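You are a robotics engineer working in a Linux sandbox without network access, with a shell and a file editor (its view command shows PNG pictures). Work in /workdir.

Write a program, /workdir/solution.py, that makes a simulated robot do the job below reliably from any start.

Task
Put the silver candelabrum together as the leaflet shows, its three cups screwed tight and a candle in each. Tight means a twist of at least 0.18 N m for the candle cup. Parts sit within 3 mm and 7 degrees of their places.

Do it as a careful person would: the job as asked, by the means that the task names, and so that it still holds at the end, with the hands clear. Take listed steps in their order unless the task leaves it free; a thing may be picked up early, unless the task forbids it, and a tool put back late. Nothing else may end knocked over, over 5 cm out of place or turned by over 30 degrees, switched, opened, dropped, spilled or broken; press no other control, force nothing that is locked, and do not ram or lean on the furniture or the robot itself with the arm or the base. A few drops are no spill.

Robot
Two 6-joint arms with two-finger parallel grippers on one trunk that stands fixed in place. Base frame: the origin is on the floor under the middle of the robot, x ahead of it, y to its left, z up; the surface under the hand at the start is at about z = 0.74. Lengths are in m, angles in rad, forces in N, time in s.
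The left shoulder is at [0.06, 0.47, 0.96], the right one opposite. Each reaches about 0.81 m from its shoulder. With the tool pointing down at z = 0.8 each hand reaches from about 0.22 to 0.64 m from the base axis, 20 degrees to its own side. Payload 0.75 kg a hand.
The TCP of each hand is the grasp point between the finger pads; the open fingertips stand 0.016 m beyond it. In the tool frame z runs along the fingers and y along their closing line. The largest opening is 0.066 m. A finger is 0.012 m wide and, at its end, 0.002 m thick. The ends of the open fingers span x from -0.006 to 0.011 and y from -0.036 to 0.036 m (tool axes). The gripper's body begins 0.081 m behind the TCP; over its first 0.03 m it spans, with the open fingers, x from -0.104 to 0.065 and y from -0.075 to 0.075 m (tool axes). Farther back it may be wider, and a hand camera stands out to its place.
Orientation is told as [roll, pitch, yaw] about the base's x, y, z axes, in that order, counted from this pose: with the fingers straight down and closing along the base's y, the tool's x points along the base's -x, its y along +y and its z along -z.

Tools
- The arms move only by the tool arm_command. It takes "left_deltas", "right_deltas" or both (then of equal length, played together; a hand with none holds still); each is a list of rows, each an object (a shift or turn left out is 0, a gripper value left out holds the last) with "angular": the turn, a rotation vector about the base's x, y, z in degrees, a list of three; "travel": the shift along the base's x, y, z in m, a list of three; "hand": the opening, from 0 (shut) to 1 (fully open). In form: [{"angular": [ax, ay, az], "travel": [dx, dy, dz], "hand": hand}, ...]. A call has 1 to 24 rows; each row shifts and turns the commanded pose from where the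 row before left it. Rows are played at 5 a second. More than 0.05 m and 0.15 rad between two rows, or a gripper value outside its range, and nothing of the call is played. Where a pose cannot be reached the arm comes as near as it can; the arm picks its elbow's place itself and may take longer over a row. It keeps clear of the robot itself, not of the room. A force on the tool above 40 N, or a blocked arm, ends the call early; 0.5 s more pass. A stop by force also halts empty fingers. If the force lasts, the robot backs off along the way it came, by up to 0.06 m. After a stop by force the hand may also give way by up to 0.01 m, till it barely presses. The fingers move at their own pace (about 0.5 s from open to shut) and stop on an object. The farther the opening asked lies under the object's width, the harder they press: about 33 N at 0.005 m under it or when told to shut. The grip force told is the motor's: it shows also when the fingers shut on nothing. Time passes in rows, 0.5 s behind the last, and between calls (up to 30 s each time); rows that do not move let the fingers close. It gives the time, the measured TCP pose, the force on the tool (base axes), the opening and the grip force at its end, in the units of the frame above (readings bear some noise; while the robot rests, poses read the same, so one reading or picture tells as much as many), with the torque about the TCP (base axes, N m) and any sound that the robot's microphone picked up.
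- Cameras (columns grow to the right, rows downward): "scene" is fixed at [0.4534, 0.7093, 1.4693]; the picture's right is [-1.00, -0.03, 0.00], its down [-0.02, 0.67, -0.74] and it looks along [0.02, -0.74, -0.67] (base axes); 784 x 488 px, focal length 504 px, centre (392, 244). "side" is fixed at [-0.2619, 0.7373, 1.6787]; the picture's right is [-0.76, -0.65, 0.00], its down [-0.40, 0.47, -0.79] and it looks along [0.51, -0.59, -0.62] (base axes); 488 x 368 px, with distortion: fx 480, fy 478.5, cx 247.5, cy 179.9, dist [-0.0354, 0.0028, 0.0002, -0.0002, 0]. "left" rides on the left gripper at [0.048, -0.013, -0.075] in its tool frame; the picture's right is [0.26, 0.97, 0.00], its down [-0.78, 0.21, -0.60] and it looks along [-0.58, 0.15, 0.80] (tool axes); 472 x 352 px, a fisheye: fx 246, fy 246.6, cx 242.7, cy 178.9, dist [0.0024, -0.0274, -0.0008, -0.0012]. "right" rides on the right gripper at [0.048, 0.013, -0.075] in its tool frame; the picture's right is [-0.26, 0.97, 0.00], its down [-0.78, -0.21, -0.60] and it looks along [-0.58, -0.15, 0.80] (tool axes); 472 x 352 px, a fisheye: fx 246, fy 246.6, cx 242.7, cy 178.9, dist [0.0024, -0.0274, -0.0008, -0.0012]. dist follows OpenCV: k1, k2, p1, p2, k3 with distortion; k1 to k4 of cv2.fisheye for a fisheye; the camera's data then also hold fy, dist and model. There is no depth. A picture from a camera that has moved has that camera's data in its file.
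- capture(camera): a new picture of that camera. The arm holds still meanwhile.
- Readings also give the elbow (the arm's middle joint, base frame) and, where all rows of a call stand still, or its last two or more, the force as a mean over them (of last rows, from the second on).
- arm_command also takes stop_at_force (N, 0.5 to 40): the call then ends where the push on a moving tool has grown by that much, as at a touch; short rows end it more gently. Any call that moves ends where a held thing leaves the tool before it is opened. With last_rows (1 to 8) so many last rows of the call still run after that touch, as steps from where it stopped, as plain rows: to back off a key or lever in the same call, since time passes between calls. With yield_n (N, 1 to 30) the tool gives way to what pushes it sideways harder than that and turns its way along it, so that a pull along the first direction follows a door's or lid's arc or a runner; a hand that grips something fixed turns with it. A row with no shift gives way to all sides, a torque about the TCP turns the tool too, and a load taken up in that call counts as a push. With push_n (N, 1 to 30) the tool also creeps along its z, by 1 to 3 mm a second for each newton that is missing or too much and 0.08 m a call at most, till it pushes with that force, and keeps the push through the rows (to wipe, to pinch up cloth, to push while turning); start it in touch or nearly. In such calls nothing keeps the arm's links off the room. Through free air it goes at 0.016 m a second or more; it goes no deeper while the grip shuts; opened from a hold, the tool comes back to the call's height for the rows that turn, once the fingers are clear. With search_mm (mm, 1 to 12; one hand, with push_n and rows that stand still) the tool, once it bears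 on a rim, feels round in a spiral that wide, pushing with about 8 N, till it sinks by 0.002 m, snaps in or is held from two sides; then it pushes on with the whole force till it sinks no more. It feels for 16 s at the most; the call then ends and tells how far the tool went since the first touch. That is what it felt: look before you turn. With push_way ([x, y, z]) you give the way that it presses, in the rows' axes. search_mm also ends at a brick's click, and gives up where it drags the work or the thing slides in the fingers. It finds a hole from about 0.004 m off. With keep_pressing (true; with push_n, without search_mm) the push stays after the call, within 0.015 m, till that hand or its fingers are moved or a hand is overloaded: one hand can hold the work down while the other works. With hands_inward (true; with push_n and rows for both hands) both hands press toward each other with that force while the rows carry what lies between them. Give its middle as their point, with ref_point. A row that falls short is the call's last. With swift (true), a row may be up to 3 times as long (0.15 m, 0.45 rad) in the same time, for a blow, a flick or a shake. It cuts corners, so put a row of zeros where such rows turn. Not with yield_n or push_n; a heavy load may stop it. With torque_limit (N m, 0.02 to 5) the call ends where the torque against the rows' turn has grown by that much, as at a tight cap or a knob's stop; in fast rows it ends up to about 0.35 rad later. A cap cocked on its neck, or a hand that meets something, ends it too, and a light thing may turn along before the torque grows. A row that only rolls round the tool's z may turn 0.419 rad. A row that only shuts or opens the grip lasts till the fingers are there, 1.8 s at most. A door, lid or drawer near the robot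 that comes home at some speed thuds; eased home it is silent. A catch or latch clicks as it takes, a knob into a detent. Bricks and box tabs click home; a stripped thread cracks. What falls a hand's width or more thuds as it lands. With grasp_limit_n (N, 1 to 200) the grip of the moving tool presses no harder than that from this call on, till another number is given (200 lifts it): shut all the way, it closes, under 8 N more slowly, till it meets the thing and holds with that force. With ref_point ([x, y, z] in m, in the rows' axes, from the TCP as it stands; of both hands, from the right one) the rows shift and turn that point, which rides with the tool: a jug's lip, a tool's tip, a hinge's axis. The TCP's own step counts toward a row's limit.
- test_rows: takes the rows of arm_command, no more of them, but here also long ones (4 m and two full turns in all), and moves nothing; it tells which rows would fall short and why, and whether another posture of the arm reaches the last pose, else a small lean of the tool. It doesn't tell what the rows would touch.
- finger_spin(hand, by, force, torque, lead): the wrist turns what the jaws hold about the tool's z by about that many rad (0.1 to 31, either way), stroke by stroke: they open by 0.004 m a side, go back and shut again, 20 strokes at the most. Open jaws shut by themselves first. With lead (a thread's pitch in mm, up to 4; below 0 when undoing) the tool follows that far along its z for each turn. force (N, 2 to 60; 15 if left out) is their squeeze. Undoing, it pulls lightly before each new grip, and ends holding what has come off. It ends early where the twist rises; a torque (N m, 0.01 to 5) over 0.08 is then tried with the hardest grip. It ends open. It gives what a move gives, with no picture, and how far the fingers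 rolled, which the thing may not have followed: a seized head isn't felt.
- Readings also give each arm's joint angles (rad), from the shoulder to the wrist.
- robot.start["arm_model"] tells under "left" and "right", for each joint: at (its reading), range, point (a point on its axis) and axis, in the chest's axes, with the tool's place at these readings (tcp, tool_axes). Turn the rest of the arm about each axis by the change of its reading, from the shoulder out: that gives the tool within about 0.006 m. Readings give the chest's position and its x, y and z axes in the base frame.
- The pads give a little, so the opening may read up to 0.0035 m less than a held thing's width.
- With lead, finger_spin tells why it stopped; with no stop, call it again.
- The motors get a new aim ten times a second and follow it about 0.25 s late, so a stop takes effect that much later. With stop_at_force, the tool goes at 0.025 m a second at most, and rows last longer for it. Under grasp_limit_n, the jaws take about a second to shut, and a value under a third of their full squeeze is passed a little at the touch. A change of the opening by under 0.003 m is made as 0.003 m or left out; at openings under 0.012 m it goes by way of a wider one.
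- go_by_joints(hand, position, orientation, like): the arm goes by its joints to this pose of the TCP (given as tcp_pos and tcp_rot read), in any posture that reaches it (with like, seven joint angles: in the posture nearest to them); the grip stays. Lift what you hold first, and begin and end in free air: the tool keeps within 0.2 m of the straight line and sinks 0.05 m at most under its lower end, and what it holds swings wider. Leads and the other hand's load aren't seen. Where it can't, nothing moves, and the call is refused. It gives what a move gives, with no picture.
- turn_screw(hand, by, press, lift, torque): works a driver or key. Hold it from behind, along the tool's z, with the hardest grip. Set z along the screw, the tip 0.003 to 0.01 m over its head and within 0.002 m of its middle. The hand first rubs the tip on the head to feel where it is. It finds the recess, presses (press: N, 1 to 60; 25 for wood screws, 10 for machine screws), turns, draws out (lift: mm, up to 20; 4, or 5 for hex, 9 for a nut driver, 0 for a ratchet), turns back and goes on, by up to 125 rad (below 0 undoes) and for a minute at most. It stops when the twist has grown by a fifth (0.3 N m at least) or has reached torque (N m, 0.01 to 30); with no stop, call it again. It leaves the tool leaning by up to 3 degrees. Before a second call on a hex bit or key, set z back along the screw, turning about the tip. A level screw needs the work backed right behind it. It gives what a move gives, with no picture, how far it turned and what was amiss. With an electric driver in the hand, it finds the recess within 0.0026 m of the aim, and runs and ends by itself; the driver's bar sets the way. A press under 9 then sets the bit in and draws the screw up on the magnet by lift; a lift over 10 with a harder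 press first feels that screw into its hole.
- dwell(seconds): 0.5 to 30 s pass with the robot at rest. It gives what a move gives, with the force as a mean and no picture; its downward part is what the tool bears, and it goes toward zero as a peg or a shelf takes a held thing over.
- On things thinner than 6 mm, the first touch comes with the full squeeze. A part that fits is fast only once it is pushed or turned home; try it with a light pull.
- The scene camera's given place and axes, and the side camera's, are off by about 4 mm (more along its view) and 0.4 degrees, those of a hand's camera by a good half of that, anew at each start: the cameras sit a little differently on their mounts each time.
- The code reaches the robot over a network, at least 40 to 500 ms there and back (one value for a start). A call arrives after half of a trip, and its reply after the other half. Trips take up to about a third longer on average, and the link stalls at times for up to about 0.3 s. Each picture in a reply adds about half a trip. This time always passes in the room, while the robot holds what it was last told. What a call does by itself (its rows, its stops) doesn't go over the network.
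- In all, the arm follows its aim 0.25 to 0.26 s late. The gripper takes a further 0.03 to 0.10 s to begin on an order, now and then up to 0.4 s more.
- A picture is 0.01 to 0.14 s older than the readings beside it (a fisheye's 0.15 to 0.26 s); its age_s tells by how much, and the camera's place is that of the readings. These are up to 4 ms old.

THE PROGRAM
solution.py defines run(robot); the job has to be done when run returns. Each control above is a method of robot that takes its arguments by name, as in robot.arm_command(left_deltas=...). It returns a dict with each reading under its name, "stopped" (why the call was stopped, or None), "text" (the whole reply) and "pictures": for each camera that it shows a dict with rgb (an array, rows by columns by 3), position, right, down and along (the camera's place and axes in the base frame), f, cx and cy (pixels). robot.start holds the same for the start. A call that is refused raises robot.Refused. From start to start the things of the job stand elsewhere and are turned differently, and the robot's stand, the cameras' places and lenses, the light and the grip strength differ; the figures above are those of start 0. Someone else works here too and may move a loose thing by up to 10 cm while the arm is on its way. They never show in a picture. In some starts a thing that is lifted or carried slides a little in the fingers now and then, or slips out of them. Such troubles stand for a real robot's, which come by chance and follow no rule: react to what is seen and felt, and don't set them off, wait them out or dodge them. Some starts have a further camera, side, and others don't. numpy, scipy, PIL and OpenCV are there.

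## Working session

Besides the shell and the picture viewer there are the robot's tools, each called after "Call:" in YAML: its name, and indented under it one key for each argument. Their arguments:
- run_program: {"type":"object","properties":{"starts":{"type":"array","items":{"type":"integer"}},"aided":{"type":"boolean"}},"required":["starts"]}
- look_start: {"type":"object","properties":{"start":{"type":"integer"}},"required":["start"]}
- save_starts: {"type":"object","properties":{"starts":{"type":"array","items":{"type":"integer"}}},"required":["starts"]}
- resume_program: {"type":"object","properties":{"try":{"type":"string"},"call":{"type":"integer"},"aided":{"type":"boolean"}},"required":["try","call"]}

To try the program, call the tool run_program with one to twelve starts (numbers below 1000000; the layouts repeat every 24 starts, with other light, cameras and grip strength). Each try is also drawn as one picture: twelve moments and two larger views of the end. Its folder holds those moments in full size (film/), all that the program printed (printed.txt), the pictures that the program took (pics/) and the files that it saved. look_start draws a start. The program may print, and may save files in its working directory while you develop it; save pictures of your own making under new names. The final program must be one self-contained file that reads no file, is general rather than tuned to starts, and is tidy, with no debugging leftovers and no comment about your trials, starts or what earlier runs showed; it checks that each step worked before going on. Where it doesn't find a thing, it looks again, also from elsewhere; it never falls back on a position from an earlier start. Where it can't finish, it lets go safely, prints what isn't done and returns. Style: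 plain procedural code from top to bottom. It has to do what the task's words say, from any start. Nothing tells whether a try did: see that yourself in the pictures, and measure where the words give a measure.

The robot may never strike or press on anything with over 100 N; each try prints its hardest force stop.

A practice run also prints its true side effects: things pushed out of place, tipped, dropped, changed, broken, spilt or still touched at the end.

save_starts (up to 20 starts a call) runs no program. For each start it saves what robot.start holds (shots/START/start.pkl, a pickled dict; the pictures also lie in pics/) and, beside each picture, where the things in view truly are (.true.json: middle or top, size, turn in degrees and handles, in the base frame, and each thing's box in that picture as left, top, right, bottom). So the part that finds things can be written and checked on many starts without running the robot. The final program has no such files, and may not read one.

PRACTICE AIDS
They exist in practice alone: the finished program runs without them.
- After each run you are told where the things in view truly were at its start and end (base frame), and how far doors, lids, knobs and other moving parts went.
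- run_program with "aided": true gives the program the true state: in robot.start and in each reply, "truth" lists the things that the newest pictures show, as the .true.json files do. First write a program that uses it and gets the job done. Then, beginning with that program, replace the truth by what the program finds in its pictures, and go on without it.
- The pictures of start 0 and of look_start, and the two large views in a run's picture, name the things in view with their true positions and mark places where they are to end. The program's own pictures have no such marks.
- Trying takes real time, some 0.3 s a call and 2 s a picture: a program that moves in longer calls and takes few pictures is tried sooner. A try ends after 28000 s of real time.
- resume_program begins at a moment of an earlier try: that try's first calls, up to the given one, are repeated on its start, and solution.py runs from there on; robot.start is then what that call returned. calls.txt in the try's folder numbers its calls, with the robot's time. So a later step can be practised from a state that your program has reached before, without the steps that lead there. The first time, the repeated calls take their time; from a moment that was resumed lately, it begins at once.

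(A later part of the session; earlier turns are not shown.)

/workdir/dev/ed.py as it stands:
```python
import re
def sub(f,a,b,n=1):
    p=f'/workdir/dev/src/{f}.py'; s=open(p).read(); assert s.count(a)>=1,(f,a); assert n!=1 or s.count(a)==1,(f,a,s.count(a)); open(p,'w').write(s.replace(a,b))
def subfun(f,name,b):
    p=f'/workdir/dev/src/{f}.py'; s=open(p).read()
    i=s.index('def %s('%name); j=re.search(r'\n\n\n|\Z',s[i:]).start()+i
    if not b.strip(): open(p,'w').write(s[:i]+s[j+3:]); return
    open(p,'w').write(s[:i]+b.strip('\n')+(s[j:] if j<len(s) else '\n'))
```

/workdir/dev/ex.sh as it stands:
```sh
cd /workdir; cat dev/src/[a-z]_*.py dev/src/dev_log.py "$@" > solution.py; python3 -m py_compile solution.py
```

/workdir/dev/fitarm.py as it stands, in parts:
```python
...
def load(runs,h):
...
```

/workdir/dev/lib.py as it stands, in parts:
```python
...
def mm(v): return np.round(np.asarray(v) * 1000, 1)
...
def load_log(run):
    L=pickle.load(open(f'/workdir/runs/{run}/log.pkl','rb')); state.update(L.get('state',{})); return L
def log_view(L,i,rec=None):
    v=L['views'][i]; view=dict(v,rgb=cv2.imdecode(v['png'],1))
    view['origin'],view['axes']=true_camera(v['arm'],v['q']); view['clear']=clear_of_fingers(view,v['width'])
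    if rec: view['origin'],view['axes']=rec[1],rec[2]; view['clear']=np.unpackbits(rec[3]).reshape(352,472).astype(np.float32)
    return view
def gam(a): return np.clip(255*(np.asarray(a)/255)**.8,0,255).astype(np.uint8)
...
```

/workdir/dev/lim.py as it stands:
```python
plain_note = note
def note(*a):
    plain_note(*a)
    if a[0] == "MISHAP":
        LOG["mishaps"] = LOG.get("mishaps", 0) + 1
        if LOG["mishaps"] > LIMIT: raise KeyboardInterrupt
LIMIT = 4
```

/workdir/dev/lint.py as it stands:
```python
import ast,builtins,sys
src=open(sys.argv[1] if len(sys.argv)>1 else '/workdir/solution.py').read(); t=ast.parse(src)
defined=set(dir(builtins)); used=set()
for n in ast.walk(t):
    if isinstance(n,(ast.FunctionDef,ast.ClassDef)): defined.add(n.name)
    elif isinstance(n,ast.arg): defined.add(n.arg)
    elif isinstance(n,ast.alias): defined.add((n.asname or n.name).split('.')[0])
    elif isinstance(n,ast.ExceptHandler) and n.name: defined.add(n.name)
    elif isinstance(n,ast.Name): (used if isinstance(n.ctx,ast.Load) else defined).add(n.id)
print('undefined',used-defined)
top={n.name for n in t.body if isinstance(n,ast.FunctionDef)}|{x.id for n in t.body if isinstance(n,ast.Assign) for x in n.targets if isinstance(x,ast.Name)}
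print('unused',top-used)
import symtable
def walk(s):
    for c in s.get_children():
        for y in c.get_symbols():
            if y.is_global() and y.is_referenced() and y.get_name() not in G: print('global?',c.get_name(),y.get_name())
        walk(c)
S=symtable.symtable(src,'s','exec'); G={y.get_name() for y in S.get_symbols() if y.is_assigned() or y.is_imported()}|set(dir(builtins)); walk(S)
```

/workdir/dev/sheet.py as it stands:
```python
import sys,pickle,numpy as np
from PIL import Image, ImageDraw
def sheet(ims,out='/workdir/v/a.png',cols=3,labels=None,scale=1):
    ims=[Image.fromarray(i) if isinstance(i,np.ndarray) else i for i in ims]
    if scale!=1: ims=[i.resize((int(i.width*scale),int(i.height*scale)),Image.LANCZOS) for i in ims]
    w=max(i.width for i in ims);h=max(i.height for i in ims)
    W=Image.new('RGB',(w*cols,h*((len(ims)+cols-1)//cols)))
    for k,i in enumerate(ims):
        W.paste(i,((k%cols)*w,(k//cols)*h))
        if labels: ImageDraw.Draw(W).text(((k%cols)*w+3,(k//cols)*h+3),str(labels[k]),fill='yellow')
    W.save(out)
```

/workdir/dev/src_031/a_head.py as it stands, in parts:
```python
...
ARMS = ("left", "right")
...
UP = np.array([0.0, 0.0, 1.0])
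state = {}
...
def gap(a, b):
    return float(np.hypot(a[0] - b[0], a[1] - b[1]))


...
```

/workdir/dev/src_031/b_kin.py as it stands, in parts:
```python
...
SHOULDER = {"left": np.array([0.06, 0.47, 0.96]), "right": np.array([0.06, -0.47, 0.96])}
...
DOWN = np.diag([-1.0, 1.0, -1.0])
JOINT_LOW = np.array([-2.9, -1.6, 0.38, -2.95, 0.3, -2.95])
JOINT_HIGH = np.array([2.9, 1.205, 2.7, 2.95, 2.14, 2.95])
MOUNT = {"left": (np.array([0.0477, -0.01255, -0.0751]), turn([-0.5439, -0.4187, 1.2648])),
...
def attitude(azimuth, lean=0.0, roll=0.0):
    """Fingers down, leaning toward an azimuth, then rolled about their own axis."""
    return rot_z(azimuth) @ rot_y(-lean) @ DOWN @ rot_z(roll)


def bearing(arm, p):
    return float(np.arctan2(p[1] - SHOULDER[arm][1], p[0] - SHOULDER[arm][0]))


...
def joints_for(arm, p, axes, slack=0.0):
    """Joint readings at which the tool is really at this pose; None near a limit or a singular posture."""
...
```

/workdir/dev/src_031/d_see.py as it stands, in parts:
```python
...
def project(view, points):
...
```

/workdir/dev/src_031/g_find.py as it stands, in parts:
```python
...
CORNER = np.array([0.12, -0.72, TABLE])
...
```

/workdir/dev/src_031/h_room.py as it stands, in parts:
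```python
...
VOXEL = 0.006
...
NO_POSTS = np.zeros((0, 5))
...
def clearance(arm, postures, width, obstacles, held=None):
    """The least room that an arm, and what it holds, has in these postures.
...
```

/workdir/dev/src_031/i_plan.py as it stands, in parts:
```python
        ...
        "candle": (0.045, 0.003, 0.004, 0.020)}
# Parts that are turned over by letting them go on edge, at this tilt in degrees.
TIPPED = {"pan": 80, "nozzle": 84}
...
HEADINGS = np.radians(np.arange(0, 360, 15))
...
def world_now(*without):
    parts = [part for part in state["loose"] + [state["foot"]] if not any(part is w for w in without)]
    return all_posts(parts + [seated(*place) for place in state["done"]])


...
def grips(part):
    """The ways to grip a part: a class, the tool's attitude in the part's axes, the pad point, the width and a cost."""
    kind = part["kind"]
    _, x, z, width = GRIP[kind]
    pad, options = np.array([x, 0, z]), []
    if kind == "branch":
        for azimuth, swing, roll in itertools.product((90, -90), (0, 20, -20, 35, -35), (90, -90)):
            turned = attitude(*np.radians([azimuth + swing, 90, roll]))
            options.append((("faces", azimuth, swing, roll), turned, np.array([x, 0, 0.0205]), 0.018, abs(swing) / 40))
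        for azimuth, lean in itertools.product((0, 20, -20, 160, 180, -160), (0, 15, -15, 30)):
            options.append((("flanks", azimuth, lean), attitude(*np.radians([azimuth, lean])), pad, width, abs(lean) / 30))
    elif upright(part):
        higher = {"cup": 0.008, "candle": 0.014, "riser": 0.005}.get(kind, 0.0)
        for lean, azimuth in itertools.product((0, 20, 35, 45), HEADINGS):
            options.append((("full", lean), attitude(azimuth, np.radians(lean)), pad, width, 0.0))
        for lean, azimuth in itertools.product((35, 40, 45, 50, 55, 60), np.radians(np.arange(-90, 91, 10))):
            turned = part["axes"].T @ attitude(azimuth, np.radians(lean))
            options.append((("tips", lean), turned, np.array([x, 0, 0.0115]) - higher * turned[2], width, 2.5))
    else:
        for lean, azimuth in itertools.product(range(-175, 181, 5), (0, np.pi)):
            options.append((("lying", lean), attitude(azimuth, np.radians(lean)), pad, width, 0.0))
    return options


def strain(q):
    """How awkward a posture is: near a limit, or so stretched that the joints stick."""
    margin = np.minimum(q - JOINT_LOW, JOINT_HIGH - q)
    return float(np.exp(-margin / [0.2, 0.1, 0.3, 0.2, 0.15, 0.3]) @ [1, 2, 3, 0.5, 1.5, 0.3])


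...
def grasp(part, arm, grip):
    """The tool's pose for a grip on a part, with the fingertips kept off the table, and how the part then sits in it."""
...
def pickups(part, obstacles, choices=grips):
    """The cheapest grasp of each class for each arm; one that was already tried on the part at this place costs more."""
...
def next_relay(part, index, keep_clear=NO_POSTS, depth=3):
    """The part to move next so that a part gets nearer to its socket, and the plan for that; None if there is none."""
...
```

```bash
cd /workdir && cat > /tmp/v8.py <<'EOF'
exec(open('/workdir/dev/lib.py').read())
L=load_log('031_start69'); state['tried']=[]
part=[p for p in state['loose'] if p['kind']=='cup' and p['p'][0]>0.65][0]
print(mm(part['p']))
obst=world_now(part)
for arm in ARMS:
  for lean in (35,40,45,50,55,60,65,70,75):
    out=[]
    for az in range(-90,91,10):
        turned = part["axes"].T @ attitude(np.radians(az), np.radians(lean))
        g=(("tips", lean), turned, np.array([0.0005, 0, 0.0115]) - 0.008 * turned[2], 0.034, 2.5)
        k=grasp(part,arm,g)
        J=[joints_for(arm,k['p']+UP*h,k['axes']) for h in (0,k['rise'])]
        if J[0] is None: continue
        room=clearance(arm,[J[0]],k['open'],obst); room0=clearance(arm,[J[0]],k['open'],NO_POSTS)
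        out.append((az,J[1] is not None,round(room*1000,1),round(room0*1000,1),round(strain(J[0]),1)))
    print(arm,lean,out)
import matplotlib; 
t=state['tops']; im=np.clip((t+0.01)*1200,0,255).astype(np.uint8); im=cv2.applyColorMap(im,cv2.COLORMAP_TURBO)[...,::-1].copy()
im=cv2.resize(im,None,fx=5,fy=5,interpolation=cv2.INTER_NEAREST)
for x,y,r,_,_ in world_now():
    cv2.circle(im,(int((y-CORNER[1])/VOXEL*5+2.5),int((x-CORNER[0])/VOXEL*5+2.5)),int(r/VOXEL*5),(255,255,255),1)
cv2.imwrite('/workdir/v/a.png',np.ascontiguousarray(im[::-1,::-1,::-1]))
EOF
sed -i 's/^import matplotlib; //' /tmp/v8.py; python3 /tmp/v8.py; ls runs/031_start69 runs/031_start69/film | head -40
```

```text
[669.7 -39.4 740.3]
left 35 []
left 40 []
left 45 []
left 50 []
left 55 []
left 60 []
left 65 []
left 70 []
left 75 []
right 35 []
right 40 []
right 45 []
right 50 []
right 55 []
right 60 []
right 65 []
right 70 []
right 75 []
runs/031_start69:
calls.txt
film
film.png
log.pkl
out.txt
pics
printed.txt
solution.py

runs/031_start69/film:
00_0s.png
01_42s.png
02_81s.png
03_118s.png
04_213s.png
05_309s.png
06_387s.png
07_540s.png
08_749s.png
09_930s.png
10_1091s.png
11_1267s.png
```

View /workdir/v/a.png

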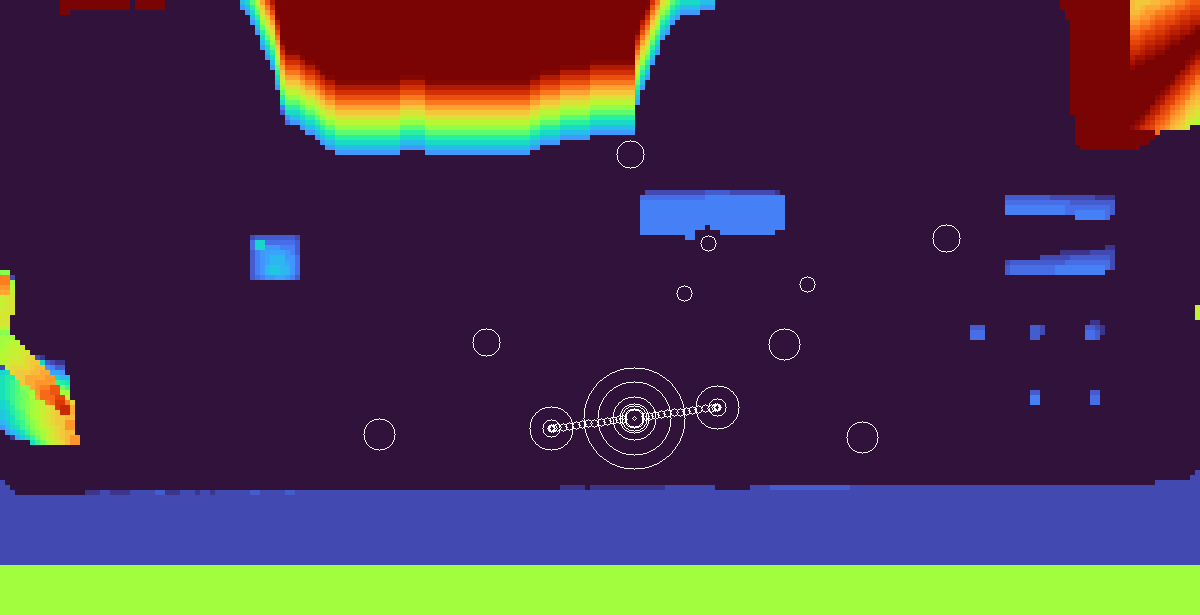

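```bash
cd /workdir && cat > /tmp/v8.py <<'EOF'
exec(open('/workdir/dev/lib.py').read())
L=load_log('031_start69'); state['tried']=[]
part=[p for p in state['loose'] if p['kind']=='cup' and p['p'][0]>0.65][0]
arm='right'; b=bearing(arm,part['p']); print(np.degrees(b), gap(part['p'],SHOULDER[arm]), state['error'][arm])
for lean in (35,40,45,50,55,60,65,70,75):
  for az in (0,15,30):
    turned = attitude(b+np.radians(az), np.radians(lean))
    g=(("tips", lean), turned, np.array([0.0005, 0, 0.0115]) - 0.008 * turned[2], 0.034, 2.5)
    k=grasp(part,arm,g)
    print(lean,az,mm(k['p']),round(k['rise'],3),[joints_for(arm,k['p']+UP*h,k['axes'],1) for h in (0,k['rise'])])
import pickle
S=pickle.load(open(sorted(glob.glob('/workdir/shots/*/start.pkl'))[0],'rb'))
print([(j['range']) for j in S['arm_model']['right']['joints']] if isinstance(S['arm_model']['right'],dict) and 'joints' in S['arm_model']['right'] else S['arm_model']['right'])
EOF
python3 /tmp/v8.py
```

```text
35.22991735975031 0.7464315332998717 [-0.0034 -0.0002 -0.009   0.0473 -0.0288  0.0098  0.0002  0.0033 -0.0024 -0.0015 -0.0002 -0.002  -0.0026 -0.      0.0012  0.0008 -0.0015]
35 0 [664.7 -43.  780. ] 0.04 [None, None]
35 15 [665.8 -44.2 780. ] 0.04 [None, None]
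35 30 [667.1 -45.  780. ] 0.04 [None, None]
40 0 [664.  -43.5 779.4] 0.04 [None, None]
40 15 [665.2 -44.8 779.4] 0.04 [None, None]
40 30 [666.8 -45.8 779.4] 0.04 [None, None]
45 0 [663.4 -43.9 778.7] 0.04 [array([ 0.6179,  1.32  ,  0.4443, -0.0493,  0.6272, -0.0098]), array([ 0.6181,  1.2366,  0.4784, -0.0494,  0.6766, -0.0097])]
45 15 [664.7 -45.4 778.7] 0.04 [None, None]
45 30 [666.5 -46.5 778.7] 0.04 [None, None]
50 0 [662.8 -44.3 778. ] 0.04 [array([ 0.6179,  1.2368,  0.6616, -0.0499,  0.4059, -0.0092]), array([ 0.618 ,  1.1532,  0.6935, -0.0499,  0.4576, -0.0092])]
50 15 [664.3 -45.9 778. ] 0.04 [array([ 0.5476,  1.2931,  0.5455,  0.4731,  0.5531, -0.6902]), array([ 0.5477,  1.2057,  0.5867,  0.4362,  0.5935, -0.647 ])]
50 30 [666.2 -47.1 778. ] 0.04 [None, None]
55 0 [662.3 -44.7 777.3] 0.04 [array([ 0.6178,  1.202 ,  0.7862, -0.0511,  0.2289, -0.008 ]), array([ 0.6179,  1.1147,  0.8232, -0.0508,  0.2791, -0.0082])]
55 15 [663.9 -46.4 777.3] 0.04 [array([ 0.5412,  1.2471,  0.6915,  0.752 ,  0.4169, -0.9715]), array([ 0.5413,  1.1578,  0.7345,  0.6773,  0.4503, -0.8901])]
55 30 [665.9 -47.7 777.3] 0.04 [None, None]
60 0 [661.8 -45.  776.4] 0.04 [array([ 0.6177,  1.1893,  0.8703, -0.06  ,  0.0702,  0.0009]), array([ 0.6179,  1.098 ,  0.9139, -0.0546,  0.1178, -0.0044])]
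60 15 [663.5 -46.9 776.4] 0.04 [array([ 0.5354,  1.2303,  0.7829,  1.1644,  0.3457, -1.3835]), array([ 0.5356,  1.1374,  0.8317,  1.0451,  0.3635, -1.2575])]
60 30 [665.6 -48.2 776.4] 0.04 [array([ 0.4645,  1.43  ,  0.368 ,  0.9621,  0.7236, -1.2784]), array([ 0.4646,  1.3024,  0.4921,  0.9586,  0.7254, -1.2738])]
65 0 [661.4 -45.3 775.6] 0.04 [array([ 0.6177,  1.1921,  0.9267, -3.1862,  0.1339,  3.127 ]), array([ 0.6178,  1.0965,  0.9779, -3.182 ,  0.0895,  3.1229])]
65 15 [663.2 -47.3 775.6] 0.04 [array([ 0.5303,  1.2312,  0.8419,  1.6293,  0.3457, -1.8465]), array([ 0.5304,  1.1341,  0.8983,  1.5049,  0.3438, -1.7156])]
65 30 [665.4 -48.7 775.6] 0.04 [array([ 0.4554,  1.3987,  0.4887,  1.205 ,  0.6775, -1.5232]), array([ 0.4555,  1.2801,  0.5942,  1.1886,  0.6816, -1.5026])]
70 0 [661.  -45.5 774.7] 0.04 [array([ 0.6176,  1.2073,  0.9606, -3.1887,  0.2702,  3.1295]), array([ 0.6177,  1.1074,  1.0203, -3.188 ,  0.23  ,  3.1289])]
70 15 [662.9 -47.6 774.7] 0.04 [array([ 0.5259,  1.2456,  0.8761,  1.9891,  0.4014, -2.2028]), array([ 0.526 ,  1.144 ,  0.9413,  1.9025,  0.3864, -2.11  ])]
70 30 [665.3 -49.1 774.7] 0.04 [array([ 0.4477,  1.4038,  0.5382,  1.4196,  0.6772, -1.7296]), array([ 0.4478,  1.2822,  0.6496,  1.4063,  0.6782, -1.7128])]
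75 0 [660.8 -45.7 773.7] 0.04 [array([0.6175, 1.2332, 0.9741, 3.0937, 0.3969, 3.1302]), array([0.6177, 1.1288, 1.0433, 3.0941, 0.3617, 3.1299])]
75 15 [662.7 -47.9 773.7] 0.04 [array([ 0.5223,  1.2714,  0.8885,  2.2179,  0.4839, -2.4264]), array([ 0.5225,  1.1649,  0.964 ,  2.1672,  0.4646, -2.3702])]
75 30 [665.1 -49.4 773.7] 0.04 [array([ 0.4415,  1.4292,  0.5479,  1.6011,  0.7027, -1.8964]), array([ 0.4416,  1.3005,  0.6742,  1.5982,  0.7024, -1.8926])]
{'at': [0.47979, 0.27262, 0.0, 1.40866, -0.00105, 1.47376, 0.4777], 'range': [[-3.05433, 3.05433], [-1.81514, 1.22173], [0.0, 0.0], [0.03491, 3.10669], [-3.05433, 3.05433], [-1.8326, 2.19911], [-3.05433, 3.05433]], 'point': [[0.06, -0.47, -0.0481], [0.06, -0.47, 0.0], [0.06, -0.47, 0.0], [0.1826, -0.4062, 0.2729], [0.3589, -0.3145, 0.2508], [0.4471, -0.2686, 0.2398], [0.4459, -0.2694, 0.135]], 'axis': [[0.0, 0.0, 1.0], [-0.4615, 0.8871, 0.0], [0.0, 0.0, 0.0], [-0.4615, 0.8871, 0.0], [0.8817, 0.4587, -0.1103], [-0.4616, 0.8871, -0.0011], [-0.0115, -0.0072, -0.9999]], 'slides': [False, False, False, False, False, False, False], 'tcp': [0.4448, -0.2701, 0.0401], 'tool_axes': [[-0.9999, -0.0014, 0.0108], [-0.0015, 1.0, -0.0072], [-0.0108, -0.0072, -0.9999]]}
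```

```bash
cd /workdir && sed -n 1,45p dev/src/e_shape.py; grep -n "FINGER_TIP =\|KNUCKLE =" -A3 dev/src/*.py; ls shots | tr '\n' ' '; python3 - <<'EOF'
import json,glob,numpy as np
S={'left':(0.06,0.47),'right':(0.06,-0.47)}
rows=[]
for s in range(24):
    T={}
    for f in glob.glob(f'/workdir/shots/{s}/pics/*.true.json'):
        J=json.load(open(f)); J=J if isinstance(J,list) else J.get('things',J)
        for t in J: T[(t['name'],tuple(t.get('centre',t.get('top'))))]=t
    for (n,c),t in T.items():
        d=min(np.hypot(c[0]-x,c[1]-y) for x,y in S.values())
        if s==21: print(t)
        if d>0.66 and any(k in n for k in ('cup','pan','nozzle','candle','knop','riser','stem','collar','branch','foot')): rows.append((round(d,3),s,n,c))
for r in sorted(rows)[::-1]: print(r)
EOF
```

```text
# ---------------------------------------------------------------- the parts' shapes

# Half sections in mm as (radius, height): up the outside, then down the inside.
SECTION = {
    "foot": [(62.3, 0), (62.3, 3), (57, 7), (43, 14), (20.3, 23), (20.3, 26), (3, 26), (3, 163.5), (0, 163.5), (0, 0)],
    "collar": [(17.6, 0), (18.2, 3.5), (12, 7), (12, 9), (18.2, 12.5), (17.6, 16), (3.4, 16), (3.4, 0)],
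    "stem": [(11, 0), (16, 5), (18.8, 12), (19.2, 19), (17.5, 27), (14, 37), (11, 44), (12, 45), (12, 48),
             (3.4, 48), (3.4, 0)],
    "knop": [(10.2, 0), (14.5, 4), (16.2, 9), (14.5, 14), (10.2, 18), (3.4, 18), (3.4, 0)],
    "riser": [(11.7, 0), (12.2, 2), (8.8, 5), (8.8, 21), (12.2, 24), (11.7, 26), (3.4, 26), (3.4, 0)],
    "pan": [(22, 0), (26, 3), (26.5, 10), (24.3, 10), (23, 3), (3.4, 2), (3.4, 0)],
    "cup": [(11.5, 0), (11.5, 2), (8, 6), (14, 11), (16.8, 19), (17.3, 36), (13.7, 36), (13.2, 15), (3, 13), (3, 0)],
    "nozzle": [(12.3, 0), (12.3, 16), (19.6, 16), (20, 19), (19.6, 22), (11.7, 22), (10.8, 20.5), (10.8, 0)],
    "candle": [(9.3, 0), (10.1, 16), (10.1, 42), (10.1, 67), (4, 78), (0, 78), (0, 0)],
    "hub": [(12.5, -9), (12.5, 9), (3.4, 9), (3.4, -9)],
    "rod": [(3, 0), (3, 29.2), (2.2, 30), (0, 30), (0, 0)],
    "seat": [(4, 0), (12, 12), (12, 13), (3, 13), (3, 24.5), (0, 24.5), (0, 0)],
}
# The corners of each section that show as sharp rings.
RINGS = {"foot": (1, 5), "collar": (0, 5, 6, 7), "stem": (0, 8, 9, 10), "knop": (0, 4, 5, 6), "riser": (0, 5, 6, 7),
         "pan": (0, 2, 3, 5), "cup": (0, 5, 6), "nozzle": (0, 4, 5), "candle": (0,), "hub": (0, 1), "rod": (2,), "seat": (2,)}
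SLENDER = ("rod", "seat", "candle")
TUBE = np.array([(13, 2), (18, 2.9), (25, 3.5), (33, 2.3), (40, -0.8), (48, -6.2), (55.6, -12.8), (62.5, -18), (70, -21.6),
                 (78, -22.9), (86.3, -21.2), (93.3, -16.3), (98.2, -9), (100, -1)]) / 1000
TUBE_RADIUS = 0.0045
SPAN = 0.1


def section(kind):
    return np.array(SECTION[kind], float) / 1000


def height(kind):
    return section(kind)[:, 1].max()


def radius(kind):
    return section(kind)[:, 0].max()


@functools.cache
def solid(kind):
    """The section drawn at four pixels to the mm, a little thinned."""
    image = np.zeros((800, 280), np.uint8)
dev/src/d_see.py:4:FINGER_TIP = np.array([[x, y, z] for z, xs, ys in ((0.016, (-0.003, 0.008), (0.0005, 0.002)),
dev/src/d_see.py-5-                                                   (-0.034, (-0.018, 0.021), (0.001, 0.018)),
dev/src/d_see.py-6-                                                   (-0.060, (-0.024, 0.028), (0.0015, 0.018)))
dev/src/d_see.py-7-                       for x in xs for y in ys])
dev/src/d_see.py:8:KNUCKLE = np.array([[x, y, z] for z, xs, ys in ((-0.033, (-0.018, 0.019), (0.002, 0.026)),
dev/src/d_see.py-9-                                                (-0.044, (-0.020, 0.027), (0.002, 0.028)),
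dev/src/d_see.py-10-                                                (-0.072, (-0.024, 0.028), (0.002, 0.032)))
dev/src/d_see.py-11-                    for x in xs for y in ys])
0 1 10 11 12 13 14 15 16 17 18 19 2 20 21 22 23 3 4 5 6 7 8 9 {'name': 'candelabrum foot', 'centre': [0.581, 0.081, 0.822], 'size': [0.124, 0.124, 0.164], 'yaw': 92.0, 'tilt': 0, 'foot_top_z': [0.74, 0.903], 'box': [148, 149, 212, 246]}
{'name': 'reel collar', 'centre': [0.494, 0.198, 0.748], 'size': [0.037, 0.035, 0.016], 'yaw': 156.0, 'tilt': 0, 'foot_top_z': [0.74, 0.756], 'box': [240, 143, 261, 166]}
{'name': 'fluted stem', 'centre': [0.36, 0.53, 0.764], 'size': [0.04, 0.038, 0.048], 'yaw': -126.0, 'tilt': 0, 'foot_top_z': [0.74, 0.788], 'box': [409, 131, 431, 155]}
{'name': 'gilt knop', 'centre': [0.309, 0.447, 0.749], 'size': [0.033, 0.032, 0.018], 'yaw': -22.0, 'tilt': 0, 'foot_top_z': [0.74, 0.758], 'box': [394, 95, 411, 115]}
{'name': 'silver branch', 'centre': [0.573, 0.441, 0.753], 'size': [0.224, 0.025, 0.051], 'yaw': -49.0, 'tilt': 90, 'foot_top_z': [0.74, 0.765], 'box': [298, 206, 354, 233]}
{'name': 'plain riser', 'centre': [0.482, 0.008, 0.753], 'size': [0.025, 0.025, 0.026], 'yaw': -35.0, 'tilt': 0, 'foot_top_z': [0.74, 0.766]}
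{'name': 'drip pan', 'centre': [0.406, -0.024, 0.745], 'size': [0.053, 0.053, 0.01], 'yaw': -124.0, 'tilt': 0, 'foot_top_z': [0.74, 0.75], 'box': [114, 62, 151, 99]}
{'name': 'gilt nozzle', 'centre': [0.336, 0.257, 0.751], 'size': [0.04, 0.04, 0.022], 'yaw': 155.0, 'tilt': 0, 'foot_top_z': [0.74, 0.762], 'box': [302, 69, 330, 96]}
{'name': 'red candle', 'centre': [0.51, -0.258, 0.779], 'size': [0.02, 0.02, 0.078], 'yaw': -108.0, 'tilt': 0, 'foot_top_z': [0.74, 0.818], 'box': [16, 113, 40, 135]}
{'name': 'drip pan', 'centre': [0.32, 0.133, 0.745], 'size': [0.053, 0.053, 0.01], 'yaw': -113.0, 'tilt': 0, 'foot_top_z': [0.74, 0.75], 'box': [223, 31, 260, 65]}
{'name': 'gilt nozzle', 'centre': [0.437, -0.229, 0.751], 'size': [0.04, 0.04, 0.022], 'yaw': -119.0, 'tilt': 0, 'foot_top_z': [0.74, 0.762], 'box': [28, 75, 50, 103]}
{'name': 'red candle', 'centre': [0.56, -0.14, 0.779], 'size': [0.02, 0.02, 0.078], 'yaw': -36.0, 'tilt': 0, 'foot_top_z': [0.74, 0.818]}
{'name': 'drip pan', 'centre': [0.613, -0.305, 0.745], 'size': [0.053, 0.053, 0.01], 'yaw': 38.0, 'tilt': 0, 'foot_top_z': [0.74, 0.75]}
{'name': 'gilt nozzle', 'centre': [0.326, -0.322, 0.751], 'size': [0.04, 0.04, 0.022], 'yaw': 86.0, 'tilt': 0, 'foot_top_z': [0.74, 0.762], 'box': [1, 18, 31, 57]}
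{'name': 'red candle', 'centre': [0.5, -0.111, 0.779], 'size': [0.02, 0.02, 0.078], 'yaw': 35.0, 'tilt': 0, 'foot_top_z': [0.74, 0.818]}
{'name': 'candle cup', 'centre': [0.445, 0.128, 0.758], 'size': [0.034, 0.034, 0.036], 'yaw': -62.0, 'tilt': 0, 'foot_top_z': [0.74, 0.776], 'box': [206, 113, 228, 137]}
(np.float64(0.745), 15, 'red candle', (0.658, 0.026, 0.779))
(np.float64(0.742), 5, 'red candle', (0.758, -0.219, 0.779))
(np.float64(0.724), 0, 'red candle', (0.615, -0.005, 0.779))
(np.float64(0.723), 23, 'candle cup', (0.648, 0.049, 0.758))
(np.float64(0.722), 12, 'gilt nozzle', (0.644, -0.045, 0.751))
(np.float64(0.719), 17, 'gilt nozzle', (0.758, -0.299, 0.751))
(np.float64(0.718), 22, 'red candle', (0.749, -0.269, 0.779))
(np.float64(0.714), 3, 'red candle', (0.619, -0.026, 0.779))
(np.float64(0.713), 13, 'gilt nozzle', (0.621, 0.03, 0.751))
(np.float64(0.71), 22, 'gilt nozzle', (0.616, 0.028, 0.751))
(np.float64(0.71), 7, 'gilt nozzle', (0.633, -0.05, 0.751))
(np.float64(0.707), 17, 'gilt nozzle', (0.618, 0.036, 0.751))
(np.float64(0.706), 10, 'plain riser', (0.627, -0.049, 0.753))
(np.float64(0.703), 3, 'reel collar', (0.611, 0.033, 0.748))
(np.float64(0.697), 22, 'gilt nozzle', (0.618, -0.053, 0.751))
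(np.float64(0.696), 3, 'candle cup', (0.648, -0.098, 0.758))
(np.float64(0.695), 18, 'drip pan', (0.608, -0.043, 0.745))
(np.float64(0.695), 14, 'gilt nozzle', (0.709, -0.221, 0.751))
(np.float64(0.694), 6, 'drip pan', (0.591, 0.023, 0.745))
(np.float64(0.694), 2, 'gilt knop', (0.661, 0.122, 0.749))
(np.float64(0.693), 23, 'red candle', (0.742, -0.349, 0.779))
(np.float64(0.692), 20, 'gilt nozzle', (0.595, -0.031, 0.751))
(np.float64(0.692), 15, 'candle cup', (0.586, 0.021, 0.758))
(np.float64(0.692), 12, 'candle cup', (0.663, -0.131, 0.758))
(np.float64(0.681), 10, 'gilt nozzle', (0.638, -0.11, 0.751))
(np.float64(0.68), 10, 'red candle', (0.704, -0.251, 0.779))
(np.float64(0.679), 5, 'fluted stem', (0.61, 0.072, 0.764))
(np.float64(0.678), 5, 'gilt nozzle', (0.678, -0.191, 0.751))
(np.float64(0.678), 2, 'candelabrum foot', (0.551, 0.002, 0.822))
(np.float64(0.677), 16, 'fluted stem', (0.576, -0.031, 0.764))
(np.float64(0.675), 13, 'red candle', (0.639, -0.124, 0.779))
(np.float64(0.674), 6, 'red candle', (0.678, -0.202, 0.779))
(np.float64(0.671), 20, 'gilt nozzle', (0.718, -0.337, 0.751))
(np.float64(0.67), 0, 'candle cup', (0.629, -0.116, 0.758))
(np.float64(0.669), 11, 'red candle', (0.715, -0.336, 0.779))
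(np.float64(0.668), 9, 'candle cup', (0.59, 0.063, 0.758))
(np.float64(0.667), 22, 'fluted stem', (0.682, 0.228, 0.764))
(np.float64(0.667), 18, 'gilt nozzle', (0.625, -0.115, 0.751))
(np.float64(0.667), 9, 'red candle', (0.549, -0.016, 0.779))
(np.float64(0.666), 15, 'drip pan', (0.654, -0.169, 0.745))
(np.float64(0.666), 6, 'candle cup', (0.69, -0.254, 0.758))
(np.float64(0.665), 2, 'gilt nozzle', (0.703, -0.301, 0.751))
(np.float64(0.663), 12, 'red candle', (0.552, -0.026, 0.779))
(np.float64(0.662), 13, 'fluted stem', (0.627, 0.128, 0.764))
(np.float64(0.662), 10, 'red candle', (0.712, -0.356, 0.779))
(np.float64(0.662), 8, 'red candle', (0.597, 0.083, 0.779))
(np.float64(0.662), 4, 'reel collar', (0.648, 0.166, 0.748))
(np.float64(0.661), 0, 'gilt knop', (0.617, 0.115, 0.749))
(np.float64(0.66), 13, 'red candle', (0.718, -0.417, 0.779))
```

```bash
cd /workdir && cat > /tmp/v9.py <<'EOF'
exec(open('/workdir/dev/lib.py').read())
L=load_log('031_start69')
P=np.array([0.64,-0.08,0.755])
V=[log_view(L,i) for i in range(len(L['views']))]
sc=[]
for i,v in enumerate(V):
    uv=project(v,P[None])[0]; d=np.linalg.norm(v['origin']-P)
    if 90<uv[0]<380 and 60<uv[1]<290: sc.append((d,i,uv))
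sc.sort(key=lambda s:s[0])
ims=[]
for d,i,uv in sc[:12:2]:
    x,y=int(uv[0]),int(uv[1]); im=gam(V[i]['rgb'])[max(y-60,0):y+60,max(x-90,0):x+90]
    ims.append(cv2.resize(im,(540,360),interpolation=cv2.INTER_CUBIC))
sheet(ims,labels=[str(s[1]) for s in sc[:12:2]],cols=3)
T={}
for v in L['views']:
    for t in v['truth'] or []: T.setdefault(t['name'],set()).add((tuple(t.get('centre',())),tuple(t.get('size',())),t.get('yaw')))
for k,v in T.items():
    if not any(w in k for w in ('pan','nozzle','candle ','knop','riser','stem','collar','branch','foot','red candle')) or 'cup' in k: print(k,list(v)[:4])
EOF
python3 /tmp/v9.py
```

```text
candle cup [((0.445, 0.128, 0.758), (0.034, 0.034, 0.036), -62.0)]
```

View /workdir/v/a.png

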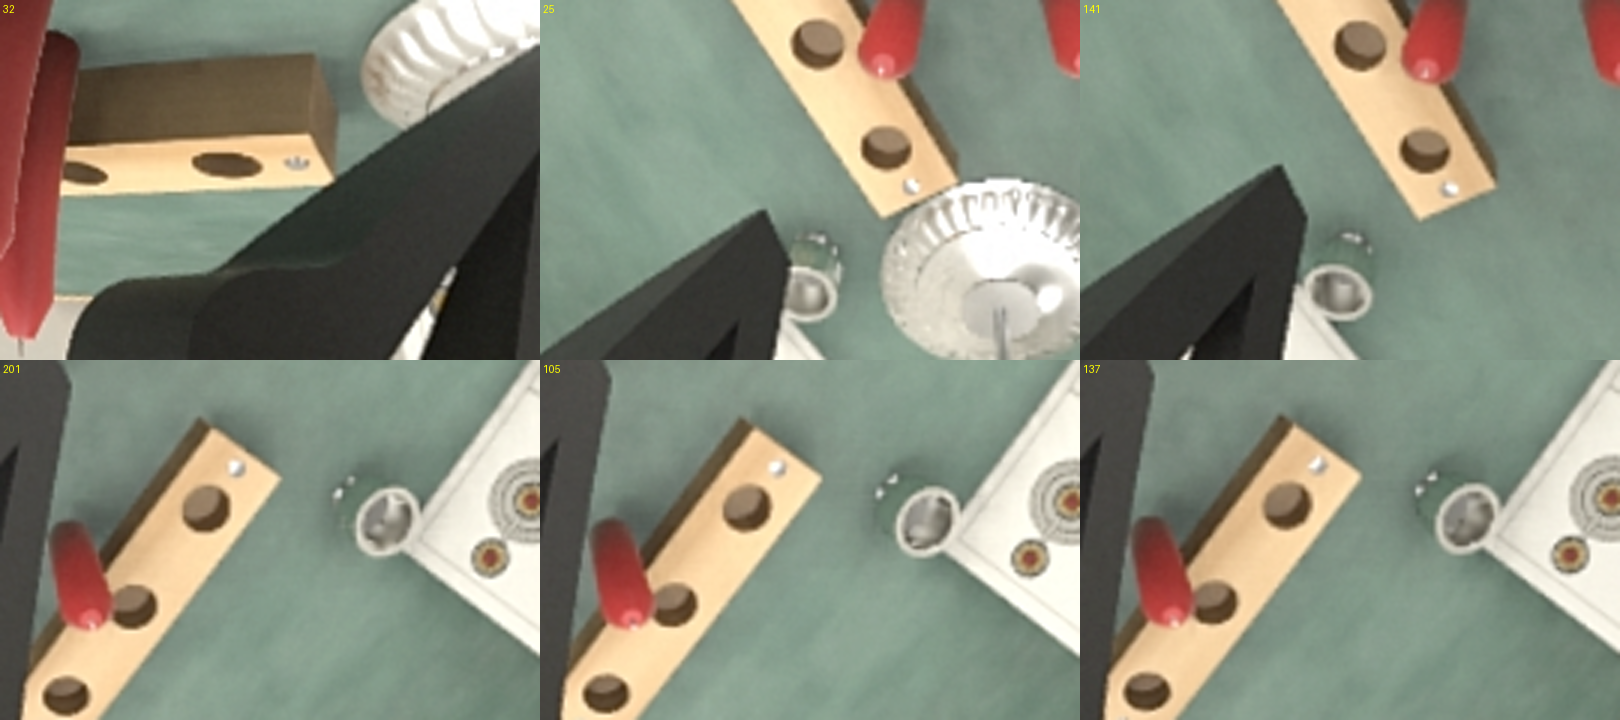

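```bash
cd /workdir && python3 - <<'EOF'
exec(open('dev/ed.py').read())
sub('b_kin','[-2.9, -1.6, 0.38, -2.95, 0.3, -2.95]','[-2.9, -1.6, 0.38, -2.95, 0.26, -2.95]')
sub('b_kin','[2.9, 1.205, 2.7, 2.95, 2.14, 2.95]','[2.9, 1.212, 2.7, 2.95, 2.14, 2.95]')
sub('i_plan','@ [1, 2, 3, 0.5, 1.5, 0.3])','@ [1, 2.1, 3, 0.5, 1.8, 0.3])')
sub('i_plan','''        higher = {"cup": 0.008, "candle": 0.014, "riser": 0.005}.get(kind, 0.0)
        for lean, azimuth in itertools.product((0, 20, 35, 45), HEADINGS):
            options.append((("full", lean), attitude(azimuth, np.radians(lean)), pad, width, 0.0))
        for lean, azimuth in itertools.product((35, 40, 45, 50, 55, 60), np.radians(np.arange(-90, 91, 10))):
            turned = part["axes"].T @ attitude(azimuth, np.radians(lean))
            options.append((("tips", lean), turned, np.array([x, 0, 0.0115]) - higher * turned[2], width, 2.5))
''','''        for lean, azimuth in itertools.product((0, 20, 35, 45), HEADINGS):
            options.append((("full", lean), attitude(azimuth, np.radians(lean)), pad, width, 0.0))
        high, highest = HIGHER.get(kind, (0.0, 0.003))
        outward = [bearing(arm, part["p"]) + aside for arm in ARMS for aside in (0, -0.08, 0.08)]
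        for name, leans, azimuths, higher, cost in (("tips", range(35, 61, 5), np.radians(np.arange(-90, 91, 10)), high, 2.5),
                                                    ("rim", np.arange(45, 58, 1.5), outward, highest, 8.0)):
            for lean, azimuth in itertools.product(leans, azimuths):
                turned = part["axes"].T @ attitude(azimuth, np.radians(lean))
                options.append(((name, lean), turned, np.array([x, 0, 0.0115]) - higher * turned[2], width, cost))
''')
sub('i_plan','''# Parts that are turned over by''','''# How much higher a far part is gripped with the fingertips, and at the very end of the arm's reach.
HIGHER = {"cup": (0.008, 0.015), "candle": (0.014, 0.02), "riser": (0.005, 0.011)}
# Parts that are turned over by''')
EOF
cat > /tmp/v8.py <<'EOF'
exec(open('/workdir/dev/lib.py').read())
import time
L=load_log('031_start69'); state['tried']=[]
part=[p for p in state['loose'] if p['kind']=='cup' and p['p'][0]>0.65][0]
obst=world_now(part)
for k in pickups(part,obst):
    q=joints_for(k['arm'],k['p'],k['axes']); print(k['arm'],k['grip'][0],round(k['cost'],1),q,clearance(k['arm'],[q],k['open'],obst),clearance(k['arm'],[q],k['open'],NO_POSTS))
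t=time.time(); m=next_relay(part,0); print(time.time()-t)
if m: print(m[0]['kind'],mm(m[0]['p']),m[1]['grip'][0],m[1]['rest'])
for g in grips(part):
  if g[0][0]=='rim':
    k=grasp(part,'right',g); q=joints_for('right',k['p'],k['axes'])
    if q is not None: print(g[0],q,clearance('right',[q],k['open'],obst),clearance('right',[q],k['open'],NO_POSTS))
EOF
python3 /tmp/v8.py
```

```text
3.3739168643951416
candle [ 563.4 -133.6  740. ] ('full', 20) (array([ 0.46, -0.36,  0.74]), array([[-0.5  , -0.866,  0.   ],
       [ 0.866, -0.5  ,  0.   ],
       [ 0.   ,  0.   ,  1.   ]]))
('rim', np.float64(51.0)) [ 0.6179  1.2114  0.6995 -0.0501  0.376  -0.009 ] 0.0007017777566033804 0.008571899601849144
('rim', np.float64(52.5)) [ 0.6179  1.1997  0.739  -0.0503  0.322  -0.0087] 0.00019880094298279413 0.006027295752644178
('rim', np.float64(52.5)) [ 0.6408  1.2039  0.7304 -0.3202  0.3397  0.3115] -0.0007064102248050428 0.006027295752644514
('rim', np.float64(52.5)) [ 0.5949  1.2038  0.7303  0.2197  0.3396 -0.3292] 0.0005854978020888952 0.00602729575264429
('rim', np.float64(54.0)) [ 0.6178  1.1905  0.7739 -0.0507  0.2701 -0.0084] -0.0002196521401796282 0.0034855922070520487
('rim', np.float64(54.0)) [ 0.6414  1.1945  0.7656 -0.3798  0.2905  0.3712] -0.0010990151566834397 0.003485592207051825
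('rim', np.float64(54.0)) [ 0.5943  1.1945  0.7655  0.2788  0.2903 -0.3883] 0.0001549129162666087 0.0034855922070520487
```

```bash
cd /workdir && bash dev/ex.sh dev/lim.py && python3 dev/lint.py && python3 -c "import ast;ast.parse(open('solution.py').read())"
```

```text
undefined set()
unused {'real_run', 'restore'}
```

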